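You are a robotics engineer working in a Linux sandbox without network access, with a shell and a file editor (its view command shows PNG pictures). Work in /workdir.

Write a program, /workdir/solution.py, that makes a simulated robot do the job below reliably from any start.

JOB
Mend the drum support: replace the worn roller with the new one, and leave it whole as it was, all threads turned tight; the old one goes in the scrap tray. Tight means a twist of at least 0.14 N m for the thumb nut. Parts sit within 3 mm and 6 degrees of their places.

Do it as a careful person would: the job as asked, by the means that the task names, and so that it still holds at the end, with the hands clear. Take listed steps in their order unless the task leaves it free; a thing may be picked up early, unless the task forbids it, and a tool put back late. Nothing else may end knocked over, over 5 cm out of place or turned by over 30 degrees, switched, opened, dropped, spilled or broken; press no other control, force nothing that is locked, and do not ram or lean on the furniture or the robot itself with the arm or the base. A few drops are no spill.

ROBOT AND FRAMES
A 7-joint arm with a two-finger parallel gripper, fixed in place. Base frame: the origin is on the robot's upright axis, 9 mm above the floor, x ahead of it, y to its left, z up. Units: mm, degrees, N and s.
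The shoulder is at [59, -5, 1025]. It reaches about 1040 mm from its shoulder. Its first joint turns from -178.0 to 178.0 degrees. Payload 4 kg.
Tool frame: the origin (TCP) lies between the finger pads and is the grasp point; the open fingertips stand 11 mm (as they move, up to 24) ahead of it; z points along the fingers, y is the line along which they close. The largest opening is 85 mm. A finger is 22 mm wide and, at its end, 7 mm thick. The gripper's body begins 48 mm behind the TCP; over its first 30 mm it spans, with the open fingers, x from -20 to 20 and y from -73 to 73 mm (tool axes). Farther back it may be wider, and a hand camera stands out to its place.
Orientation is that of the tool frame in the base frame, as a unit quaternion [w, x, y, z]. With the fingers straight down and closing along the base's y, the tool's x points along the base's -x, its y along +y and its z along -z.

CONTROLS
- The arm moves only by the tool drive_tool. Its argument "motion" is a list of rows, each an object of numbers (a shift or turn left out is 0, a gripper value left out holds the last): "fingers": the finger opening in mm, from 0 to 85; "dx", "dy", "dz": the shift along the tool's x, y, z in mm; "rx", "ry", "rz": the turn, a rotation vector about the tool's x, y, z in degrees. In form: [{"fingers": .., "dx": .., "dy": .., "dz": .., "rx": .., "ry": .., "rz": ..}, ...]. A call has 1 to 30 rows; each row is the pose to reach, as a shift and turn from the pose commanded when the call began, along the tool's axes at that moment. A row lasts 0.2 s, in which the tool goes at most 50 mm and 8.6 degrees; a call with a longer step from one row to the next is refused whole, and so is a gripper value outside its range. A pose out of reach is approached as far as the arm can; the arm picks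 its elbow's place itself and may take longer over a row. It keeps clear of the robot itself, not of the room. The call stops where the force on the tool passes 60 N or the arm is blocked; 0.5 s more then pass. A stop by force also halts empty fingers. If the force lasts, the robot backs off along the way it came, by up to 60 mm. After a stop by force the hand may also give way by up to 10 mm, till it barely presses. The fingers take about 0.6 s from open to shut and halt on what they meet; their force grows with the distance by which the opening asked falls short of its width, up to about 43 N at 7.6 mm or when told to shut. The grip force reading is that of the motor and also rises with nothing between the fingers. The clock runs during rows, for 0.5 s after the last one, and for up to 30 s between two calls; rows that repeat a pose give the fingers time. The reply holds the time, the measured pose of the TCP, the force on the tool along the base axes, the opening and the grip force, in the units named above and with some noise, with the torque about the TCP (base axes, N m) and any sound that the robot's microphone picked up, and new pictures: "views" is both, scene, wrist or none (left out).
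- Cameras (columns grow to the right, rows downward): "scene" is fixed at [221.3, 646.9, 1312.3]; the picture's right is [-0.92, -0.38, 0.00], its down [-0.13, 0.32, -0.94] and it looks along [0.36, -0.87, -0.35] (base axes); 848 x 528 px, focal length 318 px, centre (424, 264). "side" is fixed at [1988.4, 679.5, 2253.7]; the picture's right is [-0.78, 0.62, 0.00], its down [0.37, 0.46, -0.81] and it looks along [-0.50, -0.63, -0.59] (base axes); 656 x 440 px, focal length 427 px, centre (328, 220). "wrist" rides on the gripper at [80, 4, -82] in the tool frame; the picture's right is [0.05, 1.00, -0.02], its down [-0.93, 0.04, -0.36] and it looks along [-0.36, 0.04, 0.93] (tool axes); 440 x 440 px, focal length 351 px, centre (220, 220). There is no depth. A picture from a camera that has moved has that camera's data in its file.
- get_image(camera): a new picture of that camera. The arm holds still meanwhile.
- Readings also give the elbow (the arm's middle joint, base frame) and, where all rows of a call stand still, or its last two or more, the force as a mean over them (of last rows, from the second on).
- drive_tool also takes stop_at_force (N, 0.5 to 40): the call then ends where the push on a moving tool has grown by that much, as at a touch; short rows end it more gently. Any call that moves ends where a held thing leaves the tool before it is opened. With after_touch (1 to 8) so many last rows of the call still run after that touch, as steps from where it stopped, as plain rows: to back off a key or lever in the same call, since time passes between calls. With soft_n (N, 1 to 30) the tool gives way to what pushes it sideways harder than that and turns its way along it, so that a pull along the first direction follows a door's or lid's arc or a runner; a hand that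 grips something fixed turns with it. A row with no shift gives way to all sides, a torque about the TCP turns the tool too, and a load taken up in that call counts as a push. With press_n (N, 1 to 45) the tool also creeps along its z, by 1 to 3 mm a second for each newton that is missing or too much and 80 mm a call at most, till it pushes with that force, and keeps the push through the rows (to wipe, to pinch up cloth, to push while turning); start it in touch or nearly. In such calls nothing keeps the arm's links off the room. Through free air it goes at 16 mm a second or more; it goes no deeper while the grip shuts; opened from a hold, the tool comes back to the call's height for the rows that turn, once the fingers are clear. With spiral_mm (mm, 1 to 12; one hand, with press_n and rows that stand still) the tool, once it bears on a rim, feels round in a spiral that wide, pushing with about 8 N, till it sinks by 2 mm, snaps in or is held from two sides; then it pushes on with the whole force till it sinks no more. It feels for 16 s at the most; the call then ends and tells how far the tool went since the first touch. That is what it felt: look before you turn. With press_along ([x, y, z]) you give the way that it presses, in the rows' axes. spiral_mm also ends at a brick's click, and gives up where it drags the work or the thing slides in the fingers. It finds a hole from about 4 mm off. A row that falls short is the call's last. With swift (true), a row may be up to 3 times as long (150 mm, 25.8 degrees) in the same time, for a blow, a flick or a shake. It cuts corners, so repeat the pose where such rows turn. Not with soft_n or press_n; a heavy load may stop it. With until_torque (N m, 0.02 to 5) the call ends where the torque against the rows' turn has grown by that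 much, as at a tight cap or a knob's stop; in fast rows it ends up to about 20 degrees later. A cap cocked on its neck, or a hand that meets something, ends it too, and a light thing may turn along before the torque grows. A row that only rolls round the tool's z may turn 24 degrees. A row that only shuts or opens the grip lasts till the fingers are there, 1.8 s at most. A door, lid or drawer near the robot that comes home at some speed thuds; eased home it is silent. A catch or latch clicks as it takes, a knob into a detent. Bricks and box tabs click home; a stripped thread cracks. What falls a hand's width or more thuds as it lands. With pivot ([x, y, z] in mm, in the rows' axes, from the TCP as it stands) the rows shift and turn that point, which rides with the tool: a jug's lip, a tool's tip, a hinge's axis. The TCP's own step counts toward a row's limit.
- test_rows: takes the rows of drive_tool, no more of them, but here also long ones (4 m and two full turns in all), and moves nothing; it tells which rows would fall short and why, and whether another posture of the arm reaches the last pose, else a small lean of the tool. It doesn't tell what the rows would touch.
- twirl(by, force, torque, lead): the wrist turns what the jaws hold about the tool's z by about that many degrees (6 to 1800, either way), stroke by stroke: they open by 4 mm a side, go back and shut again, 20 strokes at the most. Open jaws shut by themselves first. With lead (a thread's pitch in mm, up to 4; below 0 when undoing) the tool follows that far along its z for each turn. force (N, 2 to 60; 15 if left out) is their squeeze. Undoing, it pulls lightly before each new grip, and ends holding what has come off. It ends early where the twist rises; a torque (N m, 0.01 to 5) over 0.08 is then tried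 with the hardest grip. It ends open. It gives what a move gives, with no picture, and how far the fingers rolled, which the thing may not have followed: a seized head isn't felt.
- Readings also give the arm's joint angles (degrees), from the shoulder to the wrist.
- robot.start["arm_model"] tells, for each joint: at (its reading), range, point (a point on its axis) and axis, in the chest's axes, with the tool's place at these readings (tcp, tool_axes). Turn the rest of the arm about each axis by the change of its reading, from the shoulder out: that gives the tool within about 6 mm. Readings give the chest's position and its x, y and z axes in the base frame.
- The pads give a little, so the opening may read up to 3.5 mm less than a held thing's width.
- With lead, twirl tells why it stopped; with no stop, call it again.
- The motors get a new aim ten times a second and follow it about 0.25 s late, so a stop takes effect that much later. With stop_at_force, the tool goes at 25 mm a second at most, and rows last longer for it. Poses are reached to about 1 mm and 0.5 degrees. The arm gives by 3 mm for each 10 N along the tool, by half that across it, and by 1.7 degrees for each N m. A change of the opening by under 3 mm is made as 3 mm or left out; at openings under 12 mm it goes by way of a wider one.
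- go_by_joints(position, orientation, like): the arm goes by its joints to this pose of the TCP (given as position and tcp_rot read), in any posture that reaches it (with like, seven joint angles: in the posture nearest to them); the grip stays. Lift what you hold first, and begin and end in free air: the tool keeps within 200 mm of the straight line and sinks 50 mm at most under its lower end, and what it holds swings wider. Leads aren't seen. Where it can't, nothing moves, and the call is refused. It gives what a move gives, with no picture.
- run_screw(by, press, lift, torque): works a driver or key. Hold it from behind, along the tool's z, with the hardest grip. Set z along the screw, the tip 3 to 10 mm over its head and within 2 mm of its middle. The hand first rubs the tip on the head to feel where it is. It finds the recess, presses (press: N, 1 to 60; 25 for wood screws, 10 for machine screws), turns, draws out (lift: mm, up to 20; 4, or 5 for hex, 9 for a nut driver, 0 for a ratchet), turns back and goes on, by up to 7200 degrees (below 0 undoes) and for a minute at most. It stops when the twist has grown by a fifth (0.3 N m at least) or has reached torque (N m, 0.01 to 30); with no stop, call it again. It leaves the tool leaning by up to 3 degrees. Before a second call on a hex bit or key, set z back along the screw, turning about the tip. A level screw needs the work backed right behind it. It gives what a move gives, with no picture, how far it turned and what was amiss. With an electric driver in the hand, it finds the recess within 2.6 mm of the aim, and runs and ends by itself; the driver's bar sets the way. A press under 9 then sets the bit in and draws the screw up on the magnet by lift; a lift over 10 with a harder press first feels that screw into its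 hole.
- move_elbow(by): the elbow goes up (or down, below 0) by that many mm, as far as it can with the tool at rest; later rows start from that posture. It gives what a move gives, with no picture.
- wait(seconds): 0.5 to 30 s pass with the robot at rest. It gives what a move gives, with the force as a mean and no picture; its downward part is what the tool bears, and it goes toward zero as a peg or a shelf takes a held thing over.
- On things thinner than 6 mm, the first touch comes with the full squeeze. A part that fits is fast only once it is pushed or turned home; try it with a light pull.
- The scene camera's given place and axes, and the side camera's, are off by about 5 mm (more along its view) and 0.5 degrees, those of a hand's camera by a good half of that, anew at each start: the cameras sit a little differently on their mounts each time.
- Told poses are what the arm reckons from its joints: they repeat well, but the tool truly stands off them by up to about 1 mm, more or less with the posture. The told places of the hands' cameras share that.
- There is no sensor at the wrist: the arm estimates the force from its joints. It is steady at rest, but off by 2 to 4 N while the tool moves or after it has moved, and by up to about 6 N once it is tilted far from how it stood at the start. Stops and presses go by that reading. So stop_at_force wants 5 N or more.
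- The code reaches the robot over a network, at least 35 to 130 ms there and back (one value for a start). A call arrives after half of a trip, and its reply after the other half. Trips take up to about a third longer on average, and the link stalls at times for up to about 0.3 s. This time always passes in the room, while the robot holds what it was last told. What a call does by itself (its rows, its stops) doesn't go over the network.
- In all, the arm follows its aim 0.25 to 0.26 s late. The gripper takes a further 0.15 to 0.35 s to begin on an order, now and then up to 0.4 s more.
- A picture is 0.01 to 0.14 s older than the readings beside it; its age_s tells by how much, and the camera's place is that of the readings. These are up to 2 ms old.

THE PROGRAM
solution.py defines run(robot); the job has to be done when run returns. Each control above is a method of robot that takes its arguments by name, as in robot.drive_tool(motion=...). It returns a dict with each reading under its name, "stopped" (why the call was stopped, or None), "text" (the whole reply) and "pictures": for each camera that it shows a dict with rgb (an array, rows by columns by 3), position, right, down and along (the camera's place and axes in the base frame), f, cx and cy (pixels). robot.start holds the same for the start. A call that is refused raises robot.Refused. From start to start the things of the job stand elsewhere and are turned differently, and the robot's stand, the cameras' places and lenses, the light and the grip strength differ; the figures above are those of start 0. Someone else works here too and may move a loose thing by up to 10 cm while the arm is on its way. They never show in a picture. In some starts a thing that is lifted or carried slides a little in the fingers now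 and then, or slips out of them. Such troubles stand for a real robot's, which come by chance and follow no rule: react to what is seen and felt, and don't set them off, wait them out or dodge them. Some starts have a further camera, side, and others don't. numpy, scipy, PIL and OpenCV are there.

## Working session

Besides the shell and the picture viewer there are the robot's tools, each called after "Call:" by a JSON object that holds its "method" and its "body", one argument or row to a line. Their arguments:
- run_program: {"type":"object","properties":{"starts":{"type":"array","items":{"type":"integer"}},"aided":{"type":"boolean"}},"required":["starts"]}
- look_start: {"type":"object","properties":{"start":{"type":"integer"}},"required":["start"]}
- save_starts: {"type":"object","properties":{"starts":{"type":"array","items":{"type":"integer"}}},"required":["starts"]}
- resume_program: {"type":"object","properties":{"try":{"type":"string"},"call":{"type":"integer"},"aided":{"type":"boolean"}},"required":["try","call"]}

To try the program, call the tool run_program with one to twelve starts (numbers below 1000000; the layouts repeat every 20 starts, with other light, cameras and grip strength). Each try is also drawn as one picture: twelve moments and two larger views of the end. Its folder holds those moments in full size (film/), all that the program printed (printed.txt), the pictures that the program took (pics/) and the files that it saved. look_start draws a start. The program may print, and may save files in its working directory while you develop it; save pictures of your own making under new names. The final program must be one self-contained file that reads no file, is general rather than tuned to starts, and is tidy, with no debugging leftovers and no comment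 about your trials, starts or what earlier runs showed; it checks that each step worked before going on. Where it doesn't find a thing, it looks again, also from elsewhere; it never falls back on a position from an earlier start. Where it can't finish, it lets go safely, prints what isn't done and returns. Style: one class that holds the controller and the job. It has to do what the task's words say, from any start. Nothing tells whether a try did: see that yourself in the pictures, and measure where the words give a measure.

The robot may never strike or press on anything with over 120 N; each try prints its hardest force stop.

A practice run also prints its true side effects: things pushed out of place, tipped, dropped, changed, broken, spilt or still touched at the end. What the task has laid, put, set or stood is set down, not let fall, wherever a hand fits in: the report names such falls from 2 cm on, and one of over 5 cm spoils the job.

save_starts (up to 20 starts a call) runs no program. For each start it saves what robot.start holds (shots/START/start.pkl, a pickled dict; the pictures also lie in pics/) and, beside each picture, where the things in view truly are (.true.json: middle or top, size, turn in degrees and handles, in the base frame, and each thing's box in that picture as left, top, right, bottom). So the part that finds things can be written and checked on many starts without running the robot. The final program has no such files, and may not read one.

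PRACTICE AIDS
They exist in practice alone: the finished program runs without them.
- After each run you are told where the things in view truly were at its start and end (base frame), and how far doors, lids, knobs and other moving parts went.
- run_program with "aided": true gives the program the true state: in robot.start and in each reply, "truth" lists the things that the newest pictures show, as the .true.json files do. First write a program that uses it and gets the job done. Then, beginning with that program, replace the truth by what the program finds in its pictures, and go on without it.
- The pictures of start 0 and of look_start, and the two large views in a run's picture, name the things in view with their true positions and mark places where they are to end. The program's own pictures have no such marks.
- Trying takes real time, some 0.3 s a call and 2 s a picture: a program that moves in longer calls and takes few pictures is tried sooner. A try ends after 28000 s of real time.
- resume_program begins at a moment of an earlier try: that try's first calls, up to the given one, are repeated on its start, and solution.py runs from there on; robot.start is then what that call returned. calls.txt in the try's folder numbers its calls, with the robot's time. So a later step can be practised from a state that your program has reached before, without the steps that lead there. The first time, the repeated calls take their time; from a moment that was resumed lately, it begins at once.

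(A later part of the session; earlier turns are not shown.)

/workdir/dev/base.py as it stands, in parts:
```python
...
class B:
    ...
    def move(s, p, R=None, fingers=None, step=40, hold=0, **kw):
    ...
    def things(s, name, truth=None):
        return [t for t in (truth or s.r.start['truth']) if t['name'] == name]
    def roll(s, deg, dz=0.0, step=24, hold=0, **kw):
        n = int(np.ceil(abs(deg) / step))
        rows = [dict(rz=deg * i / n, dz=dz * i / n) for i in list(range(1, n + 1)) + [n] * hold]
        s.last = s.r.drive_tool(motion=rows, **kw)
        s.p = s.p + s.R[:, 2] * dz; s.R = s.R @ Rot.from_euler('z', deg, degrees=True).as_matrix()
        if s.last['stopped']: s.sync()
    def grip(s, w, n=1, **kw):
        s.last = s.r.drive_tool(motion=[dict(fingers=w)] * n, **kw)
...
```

View /workdir/pics/a.png

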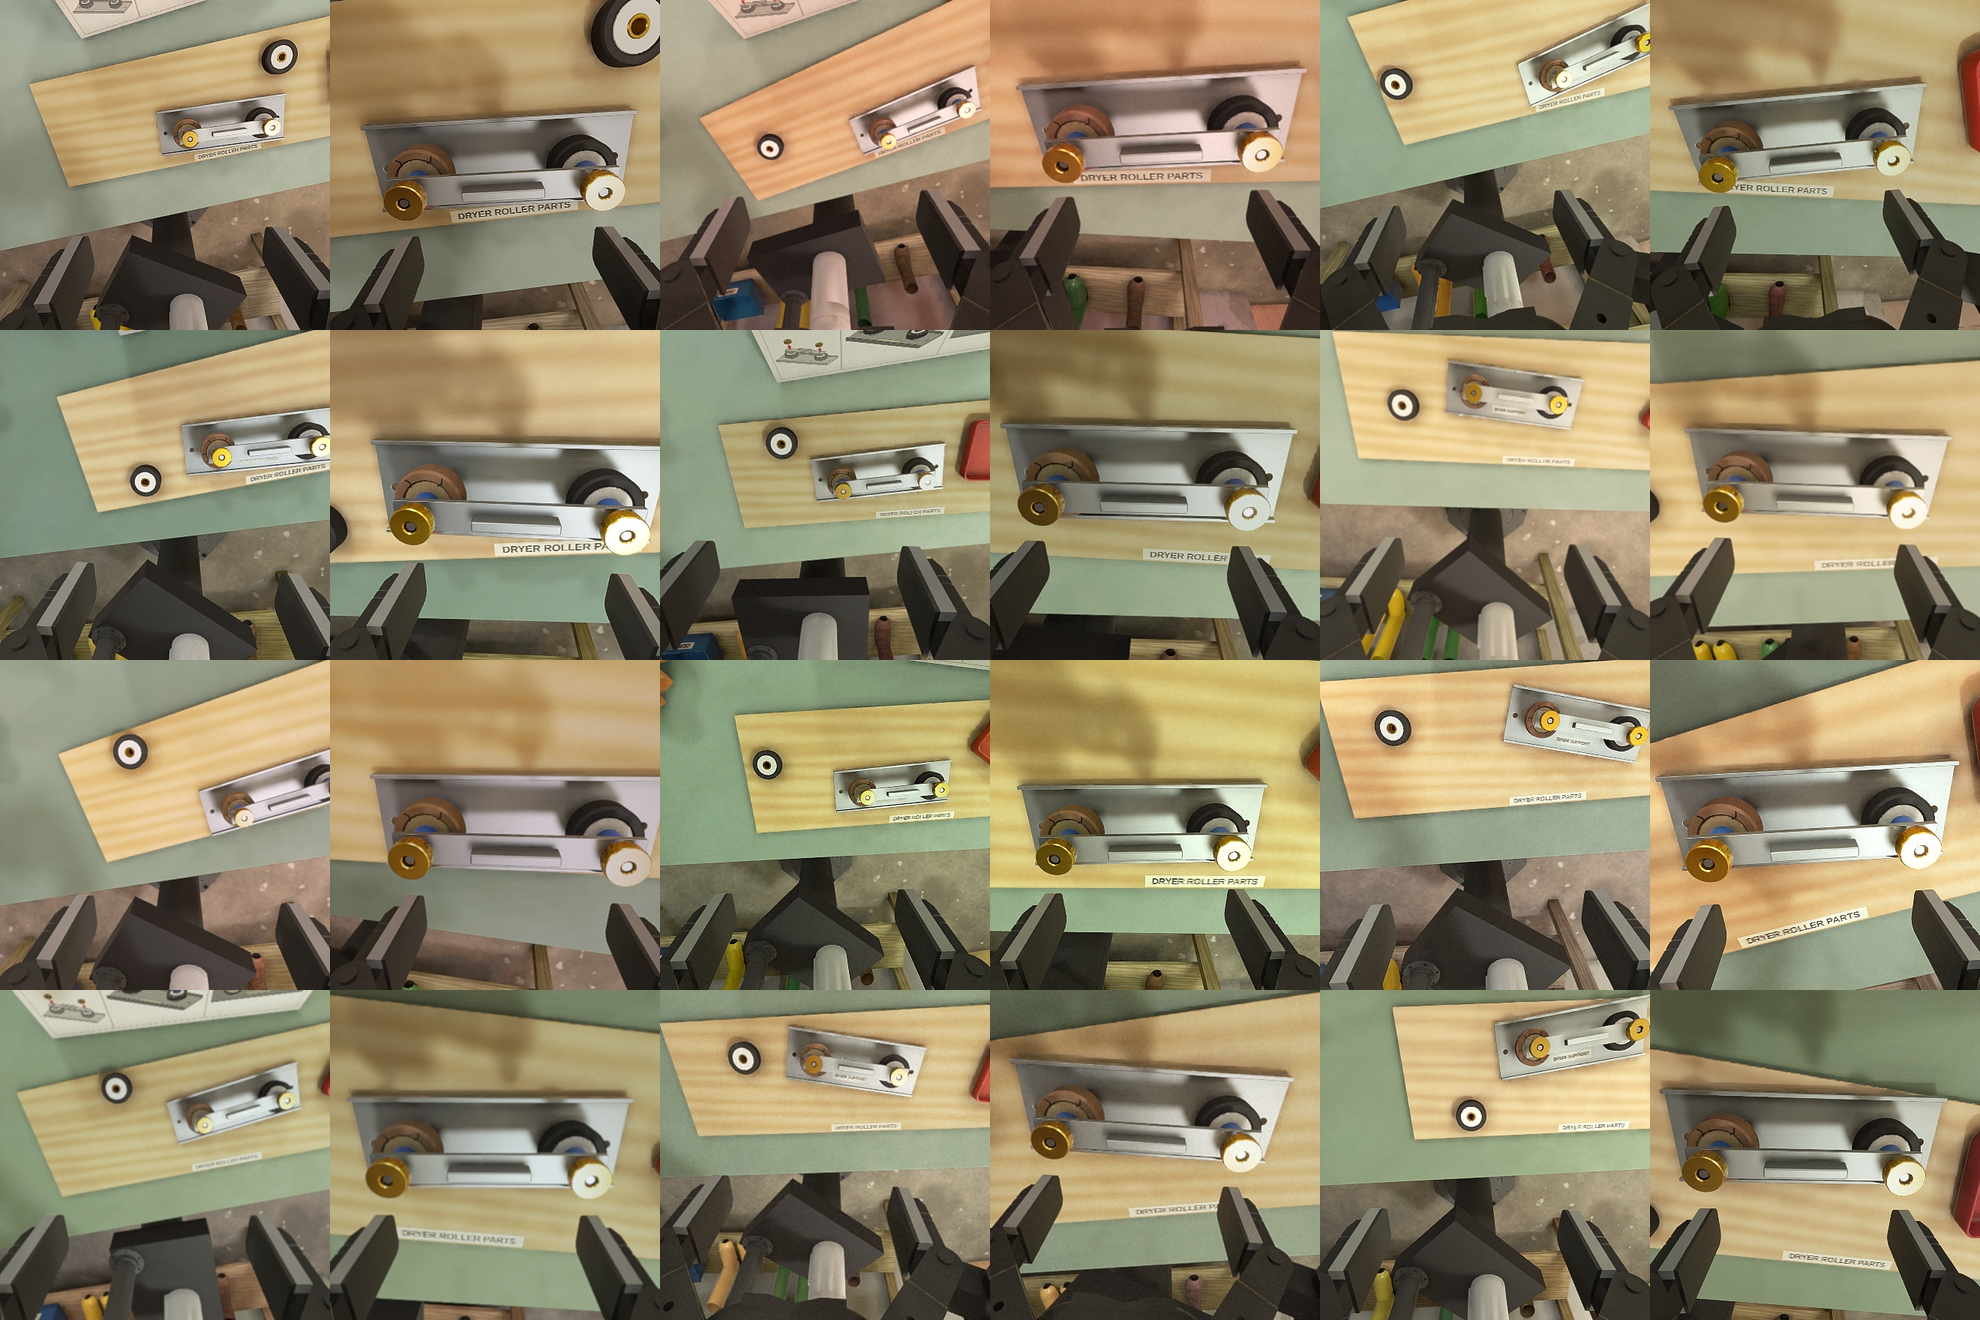

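```bash
cd /workdir && python3 - <<'EOF'
from PIL import Image
def crop(f,box,size): return Image.open(f).convert('RGB').crop(box).resize(size,Image.BICUBIC)
W=Image.new('RGB',(1800,1200))
d='data/006_pics/'
W.paste(crop(d+'200_wrist.png',(130,20,350,240),(600,600)),(0,0))
W.paste(crop(d+'157_wrist.png',(120,110,350,340),(600,600)),(600,0))
W.paste(crop(d+'176_wrist.png',(0,40,290,330),(600,600)),(1200,0))
W.paste(crop(d+'071_wrist.png',(180,240,280,340),(600,600)),(0,600))
W.paste(crop('data/002_pics/009_wrist.png',(130,130,330,330),(600,600)),(600,600))
W.paste(crop(d+'150_wrist.png',(130,40,350,260),(600,600)),(1200,600))
W.save('pics/a.png')
EOF
```

```text
(no output)
```

View /workdir/pics/a.png

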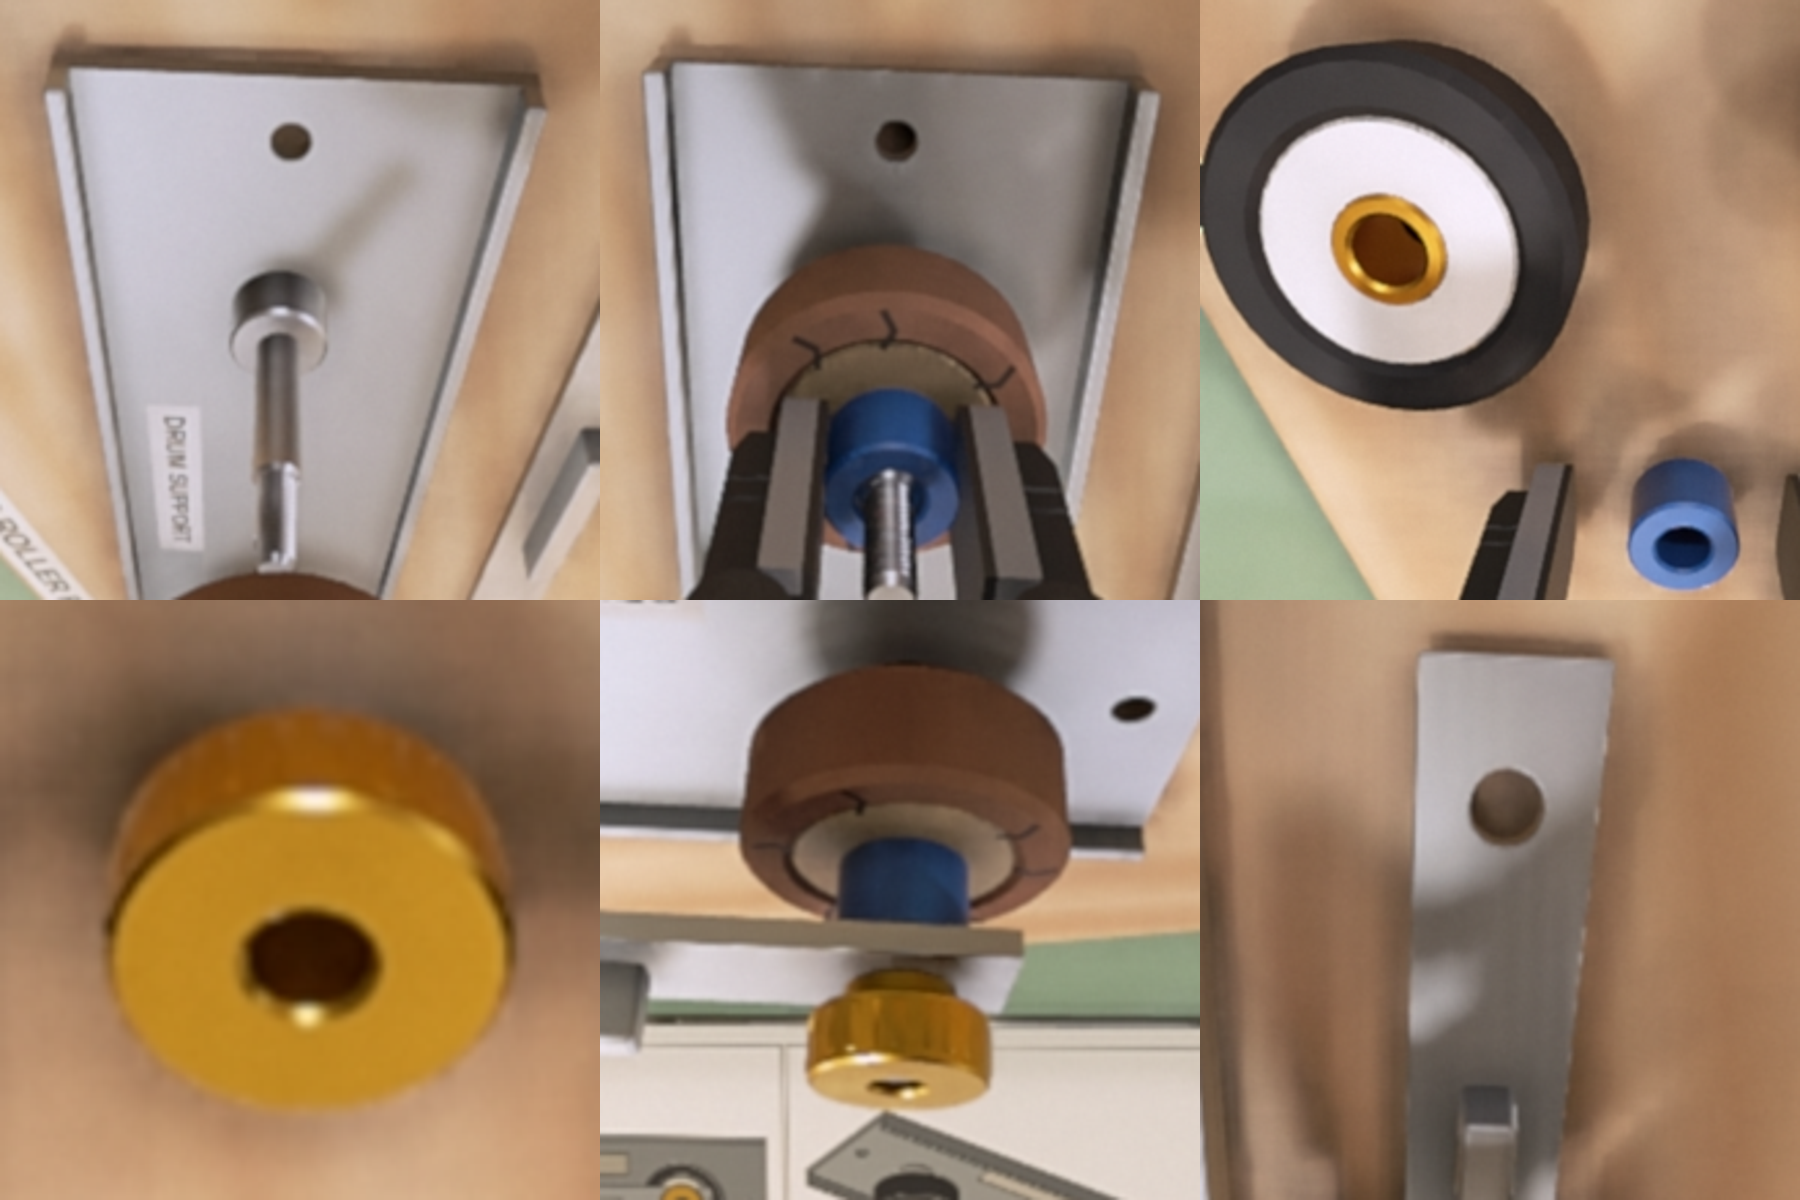

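```bash
cd /workdir && cat > dev/vis0.py <<'EOF'
import numpy as np, cv2, pickle, json
from types import SimpleNamespace as NS
from scipy.spatial.transform import Rotation as Rot
from scipy.optimize import least_squares
from PIL import Image

def mkview(pic):
    rgb = cv2.GaussianBlur(pic['rgb'].astype(np.float32), (0, 0), 0.7)
    r, g, b = rgb[..., 0], rgb[..., 1], rgb[..., 2]
    return NS(rgb=pic['rgb'], feat=np.dstack([(r + g + b) / 3, (r - b) * 0.7, g - (r + b) / 2]), p=np.array(pic['position'], float),
              R=np.column_stack([pic['right'], pic['down'], pic['along']]), f=pic['f'], c=np.array([pic['cx'], pic['cy']]) - 0.5)
def loadview(stem):
    d = json.load(open(stem + '.json')); d['rgb'] = np.array(Image.open(stem + '.png').convert('RGB')); return mkview(d)
def cam(v, bias):
    return v.p + v.R @ bias[:3], v.R @ Rot.from_rotvec(np.radians(bias[3:6])).as_matrix()
def proj(v, bias, P):
    p, R = cam(v, bias); q = (P - p) @ R
    n = q[:, :2] / q[:, 2:]
    if len(bias) > 6: n = n * (1 + bias[6] + bias[7] * (n**2).sum(1, keepdims=True))
    return v.c + v.f * n
def ring(x, z, r, n=40, foot=False, tag=0):
    a = np.arange(n) * 2 * np.pi / n; o = np.c_[np.cos(a), np.sin(a), 0 * a]
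    return np.c_[o * r + [x, 0, z], -o[:, 1], o[:, 0], 0 * a, o * foot, np.ones(n), np.full(n, tag)]
def line(p, q, n, face=(0, 0, 0), light=1, tag=0):
    p, q = np.array(p, float), np.array(q, float); t = (q - p) / np.linalg.norm(q - p)
    return np.c_[np.linspace(p, q, n), np.tile(np.r_[t, face, light, tag], (n, 1))]
def rz(a): return Rot.from_euler('z', a, degrees=True).as_matrix()
def visible(v, bias, S, covers, R, t, s):
    eye = (cam(v, bias)[0] - t) @ R / s; P = S[:, :3]; ray = eye - P
    ok = (ray * S[:, 6:9]).sum(1) >= 0
    for x, h, r, z in covers:
        k = (z - P[:, 2]) / ray[:, 2]; q = P + k[:, None] * ray
        ok &= ~((z > P[:, 2] + 3.1) & (np.hypot(np.maximum(abs(q[:, 0] - x) - h, 0), q[:, 1]) < r))
    uv = proj(v, bias, s * P @ R.T + t)
    return ok & (uv > 6).all(1) & (uv < 433).all(1)
def trace(v, bias, S, R, t, s, reach):
    P = s * S[:, :3] @ R.T + t; uv = proj(v, bias, P); d = proj(v, bias, P + 0.1 * S[:, 3:6] @ R.T) - uv
    d /= np.linalg.norm(d, axis=1, keepdims=True); n = np.c_[-d[:, 1], d[:, 0]]
    o = np.arange(-reach - 1, reach + 1.01, 0.25)
    g = (uv[:, None] + o[None, :, None] * n[:, None]).astype(np.float32)
    prof = sum(cv2.remap(v.feat, g + (k * d[:, None]).astype(np.float32), None, cv2.INTER_CUBIC, borderMode=cv2.BORDER_REPLICATE) for k in (-1, 0, 1)) / 3
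    gr = (prof[:, 4:] - prof[:, :-4]); gr[..., 0] *= S[:, 9:10]; m = np.linalg.norm(gr, axis=2); o = o[3:-3]
    a, b, c = m[:, :-2], m[:, 1:-1], m[:, 2:]
    sc = b * ((b >= a) & (b > c) & (b > 3)) * np.exp(-0.7 * (o / reach)**2)
    k = sc.argmax(1); i = np.arange(len(k)); ok = sc[i, k] > 0
    off = o[k] + 0.125 * (a - c)[i, k] / np.minimum((a - 2 * b + c)[i, k], -1e-6)
    return ok, uv + off[:, None] * n, n
def fit(model, x0, sig, reaches, verbose=False):
    x0 = np.array(x0, float); sig = np.array(sig, float); x = x0.copy()
    for reach in reaches:
        M = []
        for v, bias, S, cov, R, t, s in model(x):
            idx = np.nonzero(visible(v, bias, S, cov, R, t, s))[0]
            if not len(idx): M.append((idx, np.zeros((0,2)), np.zeros((0,2)), idx)); continue
            ok, e, n = trace(v, bias, S[idx], R, t, s, reach); M.append((idx[ok], e[ok], n[ok], idx))
        def res(x):
            return [((proj(v, bias, s * S[i, :3] @ R.T + t) - e) * n).sum(1) for (v, bias, S, cov, R, t, s), (i, e, n, _) in zip(model(x), M)]
        for it in range(3):
            r = np.concatenate(res(x))
            if it == 0: J = np.column_stack([(np.concatenate(res(x + np.eye(len(x))[k] * sig[k] * 1e-3)) - r) / 1e-3 for k in range(len(x))])
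            c = max(0.35, reach / 5); w = 1 / (1 + (r / c)**2) / (3 * c)**2
            x = x - sig * np.linalg.solve(J.T @ (J * w[:, None]) + np.eye(len(x)), J.T @ (w * r) + (x - x0) / sig)
    return x, res(x), M
def draw(v, bias, S, R, t, s, m, z=2):
    im = cv2.resize(v.rgb, None, fx=z, fy=z, interpolation=cv2.INTER_CUBIC)
    for u in proj(v, bias, s * S[m[3], :3] @ R.T + t): cv2.circle(im, tuple(np.round((u + .5) * z - .5).astype(int)), 1, (0, 255, 0), -1)
    return im
EOF
cat > dev/dims.py <<'EOF'
import sys; sys.path.insert(0,'dev')
from vis0 import *
np.set_printoptions(precision=2, suppress=True, linewidth=220)
names='hx hz hr L W fz nr nb nf hubr hubz tr tz tf'.split()
D0=[112,4,3.5,125,45,11,13.7,4.6,10,19,40,27.8,38,20]
def shape(d, n1, n2):
    hx,hz,hr,L,W,fz,nr,nb,nf,hubr,hubz,tr,tz,tf=d
    S=[]
    for e,nz in ((-1,n1),(1,n2)):
        S+=[ring(e*hx,hz,hr,20,tag=0), line((e*L,-36,hz),(e*L,36,hz),14,light=.3,tag=1), line((-120,e*W,fz),(120,e*W,fz),24,face=(0,-e,0),light=.15,tag=2), line((-120,e*W,0),(120,e*W,0),24,face=(0,e,0),light=.15,tag=3),
            ring(e*70,nz,nr,40,tag=4), ring(e*70,nz,nb,16,tag=5), ring(e*70,nz-nf,14,40,True,tag=6), ring(e*70,hubz,hubr,40,tag=7), ring(e*70,tz,tr,48,-1,tag=8), ring(e*70,tf,tr,48,True,tag=9)]
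    return np.vstack(S)
COV=[(0,80,13.5,56),(0,80,13.5,61),(0,28,6,74)]+[(e*70,0,r,z) for e in (-1,1) for r,z in ((27,20),(27,38),(12,48),(13.5,77),(15,66))]
if __name__=='__main__':
  out=[]
  for st in [20,21,22,24,25,26,27,28,29,30,31,32]:
    l=pickle.load(open(f'data/cal_{st}.pkl','rb'))
    br=[t for t in l[0]['truth'] if t['name']=='roller bracket'][0]
    V=[mkview(r['pictures']['wrist']) for r in l[3:]]
    def model(x):
        S=shape(x[15:],x[13],x[14]); R=rz(x[11])
        return [(v,x[:8],S,COV,R,x[8:11],x[12]) for v in V]
    x0=np.r_[np.zeros(8),br['centre'][:2],br['foot_top_z'][0],br['yaw'],br['size'][0]/250,77.5,77.5,D0]
    sig=np.r_[3,3,3,.4,.4,.4,.01,.02,3,3,.3,2,.01,2,2,np.ones(len(D0))*1.0]
    x,r,M=fit(model,x0,sig,[10,7,5,3,2,2,1.5,1.5])
    S=shape(x[15:],x[13],x[14]); tags=np.concatenate([S[m[0],10] for m in M]); rr=np.concatenate(r)
    print(st,'bias',x[:6],x[6:8]*100,'pose',(x-x0)[8:12],'L %.1f'%((x-x0)[12]*250),x[13:15]); print('    mad',np.array([np.median(abs(rr[tags==k])) for k in range(10)]))
    out.append(x[15:])
    if st==21:
        ims=[draw(v,b,S,R,t,s,m,1.5) for (v,b,S,c,R,t,s),m in zip(model(x),M)]
        Image.fromarray(np.vstack([np.hstack(ims[:3]),np.hstack(ims[3:])])).save('pics/a.png')
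  print(names); print(np.median(out,0)); print(np.std(out,0))
EOF
time python3 dev/dims.py
```

```text
20 bias [ 2.11 -2.7  -0.02 -0.04 -0.05 -0.  ] [0.33 0.48] pose [-0.28  0.42  0.    0.28] L -0.8 [76.88 77.5 ]
    mad [0.18 0.15 0.17 1.43 0.26 0.23 0.2  0.21 0.17 0.16]
21 bias [-1.6  -1.76  1.56 -0.13  0.23 -0.21] [-0.29  0.57] pose [0.38 0.2  0.02 0.59] L -0.3 [79.55 76.74]
    mad [0.23 0.19 0.21 1.35 0.32 0.4  0.3  0.21 0.22 0.17]
22 bias [-3.59 -2.38 -1.04 -0.1   0.12  0.23] [0.51 0.56] pose [-0.3   0.24  0.01  0.56] L -1.3 [78.09 78.65]
    mad [0.13 0.14 0.15 1.75 0.32 0.36 0.26 0.17 0.19 0.15]
24 bias [ 0.22  0.49  1.27 -0.17 -0.06 -0.06] [-0.76  0.03] pose [-0.35 -0.04  0.03  0.39] L 1.1 [77.06 76.39]
    mad [0.19 0.13 0.17 1.51 0.27 0.3  0.29 0.17 0.17 0.16]
25 bias [ 1.64  0.24  1.43  0.02  0.19 -0.29] [-0.64 -0.51] pose [-0.72  0.99  0.02  0.35] L 1.3 [76.41 76.37]
    mad [0.16 0.15 0.15 1.32 0.3  0.25 0.27 0.2  0.18 0.11]
26 bias [-1.1  -0.78  3.22  0.24 -0.32 -0.17] [0.05 0.16] pose [-1.43  0.82  0.03 -0.15] L -0.1 [78.65 78.76]
    mad [0.17 0.15 0.14 1.18 0.3  0.31 0.31 0.29 0.2  0.17]
27 bias [-1.48 -1.51  0.64 -0.01  0.09 -0.33] [0.04 0.09] pose [ 0.96 -0.12  0.01  0.35] L -1.1 [78.11 76.94]
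    mad [0.27 0.18 0.19 1.65 0.31 0.45 0.43 0.22 0.2  0.27]
28 bias [ 2.22 -0.2   3.34 -0.04  0.36 -0.42] [ 0.14 -0.41] pose [-0.53 -0.26  0.01  0.69] L -0.6 [76.87 76.61]
    mad [0.17 0.18 0.11 1.35 0.25 0.2  0.25 0.16 0.13 0.1 ]
29 bias [-0.91 -1.96  2.57  0.08  0.11 -0.01] [-0.27 -0.51] pose [-0.22 -0.25  0.04 -0.07] L 0.4 [77.54 77.1 ]
    mad [0.19 0.17 0.1  0.81 0.36 0.49 0.31 0.19 0.17 0.16]
30 bias [-0.03  2.42  5.77 -0.01 -0.12 -0.78] [-0.11  0.37] pose [ 0.14 -0.55  0.04  0.63] L 0.5 [77.66 77.99]
    mad [0.34 0.15 0.28 1.35 0.47 0.45 0.43 0.42 0.34 0.28]
31 bias [ 1.43  1.82 -1.42  0.1   0.12  0.28] [0.16 0.46] pose [ 0.5   0.81 -0.03 -0.27] L -1.3 [77.09 78.52]
    mad [0.17 0.15 0.11 1.65 0.31 0.36 0.29 0.24 0.19 0.16]
32 bias [-1.91 -0.98 -3.63  0.49  0.03 -0.13] [ 0.58 -0.27] pose [-0.46 -0.79 -0.03 -0.04] L -1.5 [77.23 78.58]
    mad [0.15 0.11 0.17 0.92 0.28 0.28 0.22 0.2  0.16 0.12]
['hx', 'hz', 'hr', 'L', 'W', 'fz', 'nr', 'nb', 'nf', 'hubr', 'hubz', 'tr', 'tz', 'tf']
[111.99   4.67   3.95 125.07  44.91  11.27  13.97   3.11   9.27  18.85  39.    27.84  37.87  20.03]
[0.08 0.17 0.1  0.16 0.11 0.31 0.06 0.65 0.15 0.05 0.13 0.06 0.14 0.13]
real	0m6.073s
user	0m10.241s
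sys	0m0.156s
```

```bash
cd /workdir && cat > dev/dims2.py <<'EOF'
import sys; sys.path.insert(0,'dev')
from vis0 import *
from dims import COV
np.set_printoptions(precision=2, suppress=True, linewidth=220)
def shape(n1, n2):
    S=[]
    for e,nz in ((-1,n1),(1,n2)):
        S+=[ring(e*112,4.7,4,20,tag=0), line((e*125,-36,4.7),(e*125,36,4.7),14,light=.3,tag=1), line((-120,e*45,11.3),(120,e*45,11.3),24,light=.15,tag=2),
            ring(e*70,39,18.85,40,tag=7), ring(e*70,38,27.85,48,-1,tag=8), ring(e*70,20,27.85,48,True,tag=9)]
        if nz: S+=[ring(e*70,nz,14,40,tag=4), ring(e*70,nz-9.2,14,40,True,tag=6)]
    return np.vstack(S)
for st in [20,21,22,24,25,26,27,28,29,30,31,32]:
    l=pickle.load(open(f'data/cal_{st}.pkl','rb'))
    br=[t for t in l[0]['truth'] if t['name']=='roller bracket'][0]
    V=[mkview(r['pictures']['wrist']) for r in l[3:]]
    def model(x):
        S=shape(x[11],x[12]); R=rz(x[9])
        return [(v,x[:6],S,COV,R,x[6:9],x[10]) for v in V]
    x0=np.r_[np.zeros(6),br['centre'][:2],br['foot_top_z'][0],br['yaw'],br['size'][0]/250,77.5,77.5]
    sig=np.r_[3,3,3,.4,.4,.4,3,3,.3,2,.01,2,2]
    x,r,M=fit(model,x0,sig,[10,7,5,3,2,2,1.5,1.5])
    S=shape(0,0); o=[]
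    for v in V:
        y,r,M=fit(lambda y:[(v,x[:6],S,COV,rz(y[2]),np.r_[y[:2],y[3]],x[10])],x[[6,7,9,8]],[2,2,1,2],[2,1.5,1.5]); d=y-x[[6,7,9,8]]; d[:2]=rz(-x[9])[:2,:2]@d[:2]; o.append(d)
    o=np.array(o); print(st,x[:6],'L%.1f'%(x[10]*250-br['size'][0]),'u',o[:,0],'n',o[:,1],'z',o[:,3], 'yaw %.2f'%o[:,2].std())
    P=l[3]['pictures']['wrist']; q=l[3]['tcp_rot']; Rt=Rot.from_quat([*q[1:],q[0]]).as_matrix(); print('      mount',Rt.T@(P['position']-l[3]['position']), Rt.T@P['along'], Rt.T@P['right'], P['f'])
EOF
python3 dev/dims2.py
```

```text
20 [ 2.05 -2.81  0.61 -0.06 -0.03 -0.04] L-0.5 u [-0.16 -0.08  0.15 -0.22  0.05 -0.01] n [-0.16  0.12  0.12 -0.08 -0.18  0.04] z [ 0.07  0.01 -0.26 -0.05  0.25  0.18] yaw 0.02
      mount [ 75.25  -5.3  -81.25] [-0.35 -0.01  0.94] [-0.05  1.   -0.01] 304.8
21 [-1.77 -1.81  1.1  -0.15  0.28 -0.27] L-0.2 u [ 0.01  0.19 -0.57  0.   -0.04 -0.05] n [ 0.   -0.03  0.09 -0.18 -0.08  0.16] z [ 0.08  0.1   0.04  0.27 -0.19  0.01] yaw 0.03
      mount [ 75.21   2.74 -81.85] [-0.49 -0.04  0.87] [-0.05  1.    0.01] 311.9
22 [-3.48 -2.7  -0.36 -0.2   0.1   0.27] L-1.0 u [-0.03  0.2   0.05 -0.2   0.07 -0.19] n [-0.   -0.12 -0.07  0.14  0.27 -0.11] z [ 0.25 -0.24 -0.26  0.05  0.07 -0.1 ] yaw 0.04
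      mount [ 79.36   5.63 -86.82] [-0.48  0.02  0.88] [-0.07  1.   -0.06] 294.7
24 [-0.03  0.67  0.   -0.14  0.01 -0.12] L0.7 u [ 0.15  0.04 -0.14 -0.08 -0.1   0.19] n [-0.18 -0.29 -0.    0.13  0.26  0.  ] z [-0.27 -0.06 -0.24 -0.56 -0.13  0.32] yaw 0.03
      mount [ 83.86  -3.29 -86.31] [-0.37 -0.06  0.93] [0.01 1.   0.07] 340.9
25 [ 1.47  0.59  0.4   0.11  0.23 -0.36] L0.8 u [-0.08  0.03 -0.08 -0.17 -0.21  0.17] n [-0.15 -0.25  0.11 -0.06 -0.03  0.11] z [-0.27  0.02 -0.35 -0.37 -0.15 -0.01] yaw 0.02
      mount [ 74.68   5.5  -82.02] [-0.41 -0.01  0.91] [0.02 1.   0.02] 323.6
26 [-0.98 -1.02  3.02  0.17 -0.36 -0.13] L0.3 u [-0.09 -0.22  0.03 -0.07 -0.14  0.07] n [ 0.08 -0.03  0.05  0.01 -0.15  0.03] z [-0.04  0.06  0.2   0.29  0.05 -0.25] yaw 0.02
      mount [ 80.39   1.93 -86.85] [-0.44 -0.01  0.9 ] [0.03 1.   0.02] 306.1
27 [-1.75 -1.59  0.57 -0.04  0.14 -0.43] L-1.0 u [-0.24  0.41 -0.16  0.12  0.12 -0.01] n [-0.02 -0.32  0.07 -0.03 -0.11  0.09] z [-0.19 -0.47 -0.23  0.09  0.19  0.13] yaw 0.07
      mount [ 80.76  -1.86 -83.55] [-0.36 -0.06  0.93] [-0.    1.    0.07] 336.2
28 [ 2.38 -0.32  3.12 -0.08  0.33 -0.37] L-0.2 u [ 0.04  0.19  0.03 -0.41 -0.21  0.05] n [-0.03  0.01 -0.04 -0.06  0.07 -0.01] z [ 0.05  0.16 -0.33 -0.18  0.15  0.19] yaw 0.02
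      mount [ 80.16  -2.23 -81.25] [-0.36  0.04  0.93] [ 0.    1.   -0.04] 281.3
29 [-0.84 -1.94  1.99  0.09  0.1   0.01] L0.2 u [-0.14  0.02 -0.07  0.15  0.69  0.03] n [-0.1  -0.22  0.07  0.05 -0.06  0.08] z [-0.12 -0.06 -0.25 -0.1  -0.13  0.15] yaw 0.03
      mount [ 81.78  -1.14 -83.9 ] [-0.4   0.02  0.92] [-0.05  1.   -0.04] 347.4
30 [ 0.09  2.19  5.6  -0.06 -0.16 -0.72] L0.5 u [-0.26 -0.12 -0.15  0.08  0.14  0.06] n [-0.05 -0.39  0.04 -0.12 -0.63  0.27] z [-0.05 -0.29  0.03  0.19 -0.64 -0.24] yaw 0.04
      mount [ 80.56   2.61 -82.7 ] [-0.39  0.01  0.92] [ 0.    1.   -0.01] 314.6
31 [ 1.42  1.56 -1.28  0.03  0.12  0.27] L-0.8 u [ 0.04 -0.19  0.14 -0.17 -0.12 -0.04] n [ 0.07  0.21  0.02 -0.08 -0.06 -0.04] z [ 0.24  0.19 -0.02  0.41  0.15 -0.11] yaw 0.04
      mount [ 82.43   5.23 -84.44] [-0.5  -0.    0.86] [0.05 1.   0.03] 314.6
32 [-2.01 -1.2  -3.03  0.43  0.06 -0.17] L-1.0 u [-0.15 -0.01  0.08  0.05 -0.01 -0.06] n [ 0.34  0.16  0.01 -0.21 -0.31  0.03] z [ 0.68  0.13 -0.32  0.05  0.28  0.2 ] yaw 0.02
      mount [ 78.05   0.89 -83.24] [-0.41  0.04  0.91] [ 0.03  1.   -0.03] 321.1
```

```bash
cd /workdir && grep ' 284.0 ' runs/005_start3/calls.txt; df -h . | tail -1; cat dev/base.py > solution.py; cat >> solution.py <<'EOF'

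def run(robot):
    b = B(robot)
    def stroke(w, deg, push=0.6):
        b.grip(w); g = b.last['grasp_force']
        b.move(b.p - [0, 0, push])
        b.roll(deg, dz=deg / 310 if deg > 150 else 0, step=24 if deg > 50 else 8); t1 = b.last['wrist_torque'][2]; f1 = b.last['wrist_force'][2]; snd = [l for l in b.last['text'].split('\n') if 'sound' in l or 'heard' in l]
        b.grip(36, views='wrist'); t0 = b.last['wrist_torque'][2]
        n = min([t for t in b.last['truth'] if t['name'] == 'thumb nut'], key=lambda t: t['centre'][0]); br = b.things('roller bracket', b.last['truth'])[0]
        print(f'w{w} g{g} by{deg} T {t1 - t0:.2f} F {f1 - b.last["wrist_force"][2]:.1f} rel {n["yaw"] - br["yaw"]} br {br["yaw"]}', snd)
        b.move(b.p + [0, 0, push])
    stroke(22, 205)
    for k in range(8): stroke(22, 8)
    b.roll(-220)
    stroke(23, 100); stroke(21, 100)
    b.roll(-200)
    for w in (23, 22, 21, 20, 19, 18, 16, 0, 0): stroke(w, 16)
    stroke(0, 30, 4); stroke(0, 30, 4)
    for w in (22, 20, 0, 0, 0): stroke(w, -12)
EOF
```

```text
74 284.0 s drive_tool
/dev/vda        252G  1.8G   80G   3% /
```

```bash
cd /workdir && ls && ls runs data dev && cat solution.py
```

```text
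data
dev
pics
runs
shots
solution.py
start0
starts.txt
data:
002_pics
006_pics
cal_20.pkl
cal_21.pkl
cal_22.pkl
cal_24.pkl
cal_25.pkl
cal_26.pkl
cal_27.pkl
cal_28.pkl
cal_29.pkl
cal_30.pkl
cal_31.pkl
cal_32.pkl

dev:
base.py
dims.py
dims2.py
mont.py
vis0.py

runs:
002_start3
003_start3
004_start3
005_start3
006_start3
007_start20
007_start21
007_start22
007_start24
007_start25
007_start26
007_start27
007_start28
007_start29
007_start30
007_start31
007_start32
import numpy as np, json, pickle
from scipy.spatial.transform import Rotation as Rot

def quat_to_R(q):
    return Rot.from_quat([q[1], q[2], q[3], q[0]]).as_matrix()

def down(yaw):
    """tool x along heading yaw (deg), z down"""
    a = np.radians(yaw)
    x = np.array([np.cos(a), np.sin(a), 0.0]); z = np.array([0, 0, -1.0])
    return np.column_stack([x, np.cross(z, x), z])

class B:
    def __init__(s, robot):
        s.r = robot; s.last = robot.start
        s.p = np.array(robot.start['position'], float); s.R = quat_to_R(robot.start['tcp_rot'])
    def show(s, tag=''):
        l = s.last
        print(tag, 't', l['clock'], 'pos', l['position'], 'cmd', np.round(s.p, 1), 'F', l['wrist_force'], 'T', l['wrist_torque'], 'w', l['gripper_width'], 'g', l['grasp_force'], 'j', l['joint angles'], 'stop', l['stopped'])
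    def move(s, p, R=None, fingers=None, step=40, hold=0, **kw):
        p = np.array(p, float); R = s.R if R is None else R
        d = s.R.T @ (p - s.p); rv = Rot.from_matrix(s.R.T @ R).as_rotvec(degrees=True)
        n = int(max(1, np.ceil(np.linalg.norm(d) / step), np.ceil(np.linalg.norm(rv) / 8)))
        rows = []
        for i in list(range(1, n + 1)) + [n] * hold:
            k = i / n
            row = dict(zip(('dx', 'dy', 'dz', 'rx', 'ry', 'rz'), map(float, np.r_[d * k, rv * k])))
            if fingers is not None: row['fingers'] = float(fingers)
            rows.append(row)
        s.last = s.r.drive_tool(motion=rows, **kw)
        s.p, s.R = p, R
        if s.last['stopped']: s.sync()
        return s.last
    def sync(s):
        s.p = np.array(s.last['position'], float); s.R = quat_to_R(s.last['tcp_rot'])
    def things(s, name, truth=None):
        return [t for t in (truth or s.r.start['truth']) if t['name'] == name]
    def roll(s, deg, dz=0.0, step=24, hold=0, **kw):
        n = int(np.ceil(abs(deg) / step))
        rows = [dict(rz=deg * i / n, dz=dz * i / n) for i in list(range(1, n + 1)) + [n] * hold]
        s.last = s.r.drive_tool(motion=rows, **kw)
        s.p = s.p + s.R[:, 2] * dz; s.R = s.R @ Rot.from_euler('z', deg, degrees=True).as_matrix()
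        if s.last['stopped']: s.sync()
    def grip(s, w, n=1, **kw):
        s.last = s.r.drive_tool(motion=[dict(fingers=w)] * n, **kw)
    def yaw(s):
        R = quat_to_R(s.last['tcp_rot']); return np.degrees(np.arctan2(R[1, 0], R[0, 0]))
    def brief(s, tag=''):
        l = s.last
        R = quat_to_R(l['tcp_rot'])
        extra = {k: v for k, v in l.items() if k not in ('text', 'truth', 'pictures', 'clock', 'position', 'tcp_rot', 'wrist_force', 'wrist_torque', 'gripper_width', 'grasp_force', 'joint angles', 'elbow', 'chest position', 'chest axes', 'mean force', 'arm_model', 'taken') and v is not None and not k.startswith('joints allow')}
        print(tag, 't', l['clock'], l['position'], 'yaw %.1f' % s.yaw(), 'lean', np.round(np.degrees(R[:2, 2]), 1), 'F', l.get('mean force', l['wrist_force']), 'Tz', l['wrist_torque'][2], 'w', l['gripper_width'], 'g', l['grasp_force'], 'j1,7', l['joint angles'][0], l['joint angles'][6], extra or '')

def tip(w): return 11 + np.sqrt(57.5**2 - (37 - (85 - w) / 2)**2) - 44

def tr(b, names=('thumb nut', 'roller bracket')):
    print('    ', '; '.join(f"{t['name']} {t['centre']} y{t['yaw']} t{t['tilt']}" for t in b.last.get('truth') or [] if t['name'] in names))

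def turn_to(b, yaw_now, yaw):
    if abs(yaw - yaw_now) > 0.1: b.roll(yaw_now - yaw)
    return yaw

def lower(b, p, R, f=6):
    b.move(p, R, step=4, stop_at_force=f)

def run(robot):
    b = B(robot)
    def stroke(w, deg, push=0.6):
        b.grip(w); g = b.last['grasp_force']
        b.move(b.p - [0, 0, push])
        b.roll(deg, dz=deg / 310 if deg > 150 else 0, step=24 if deg > 50 else 8); t1 = b.last['wrist_torque'][2]; f1 = b.last['wrist_force'][2]; snd = [l for l in b.last['text'].split('\n') if 'sound' in l or 'heard' in l]
        b.grip(36, views='wrist'); t0 = b.last['wrist_torque'][2]
        n = min([t for t in b.last['truth'] if t['name'] == 'thumb nut'], key=lambda t: t['centre'][0]); br = b.things('roller bracket', b.last['truth'])[0]
        print(f'w{w} g{g} by{deg} T {t1 - t0:.2f} F {f1 - b.last["wrist_force"][2]:.1f} rel {n["yaw"] - br["yaw"]} br {br["yaw"]}', snd)
        b.move(b.p + [0, 0, push])
    stroke(22, 205)
    for k in range(8): stroke(22, 8)
    b.roll(-220)
    stroke(23, 100); stroke(21, 100)
    b.roll(-200)
    for w in (23, 22, 21, 20, 19, 18, 16, 0, 0): stroke(w, 16)
    stroke(0, 30, 4); stroke(0, 30, 4)
    for w in (22, 20, 0, 0, 0): stroke(w, -12)
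```

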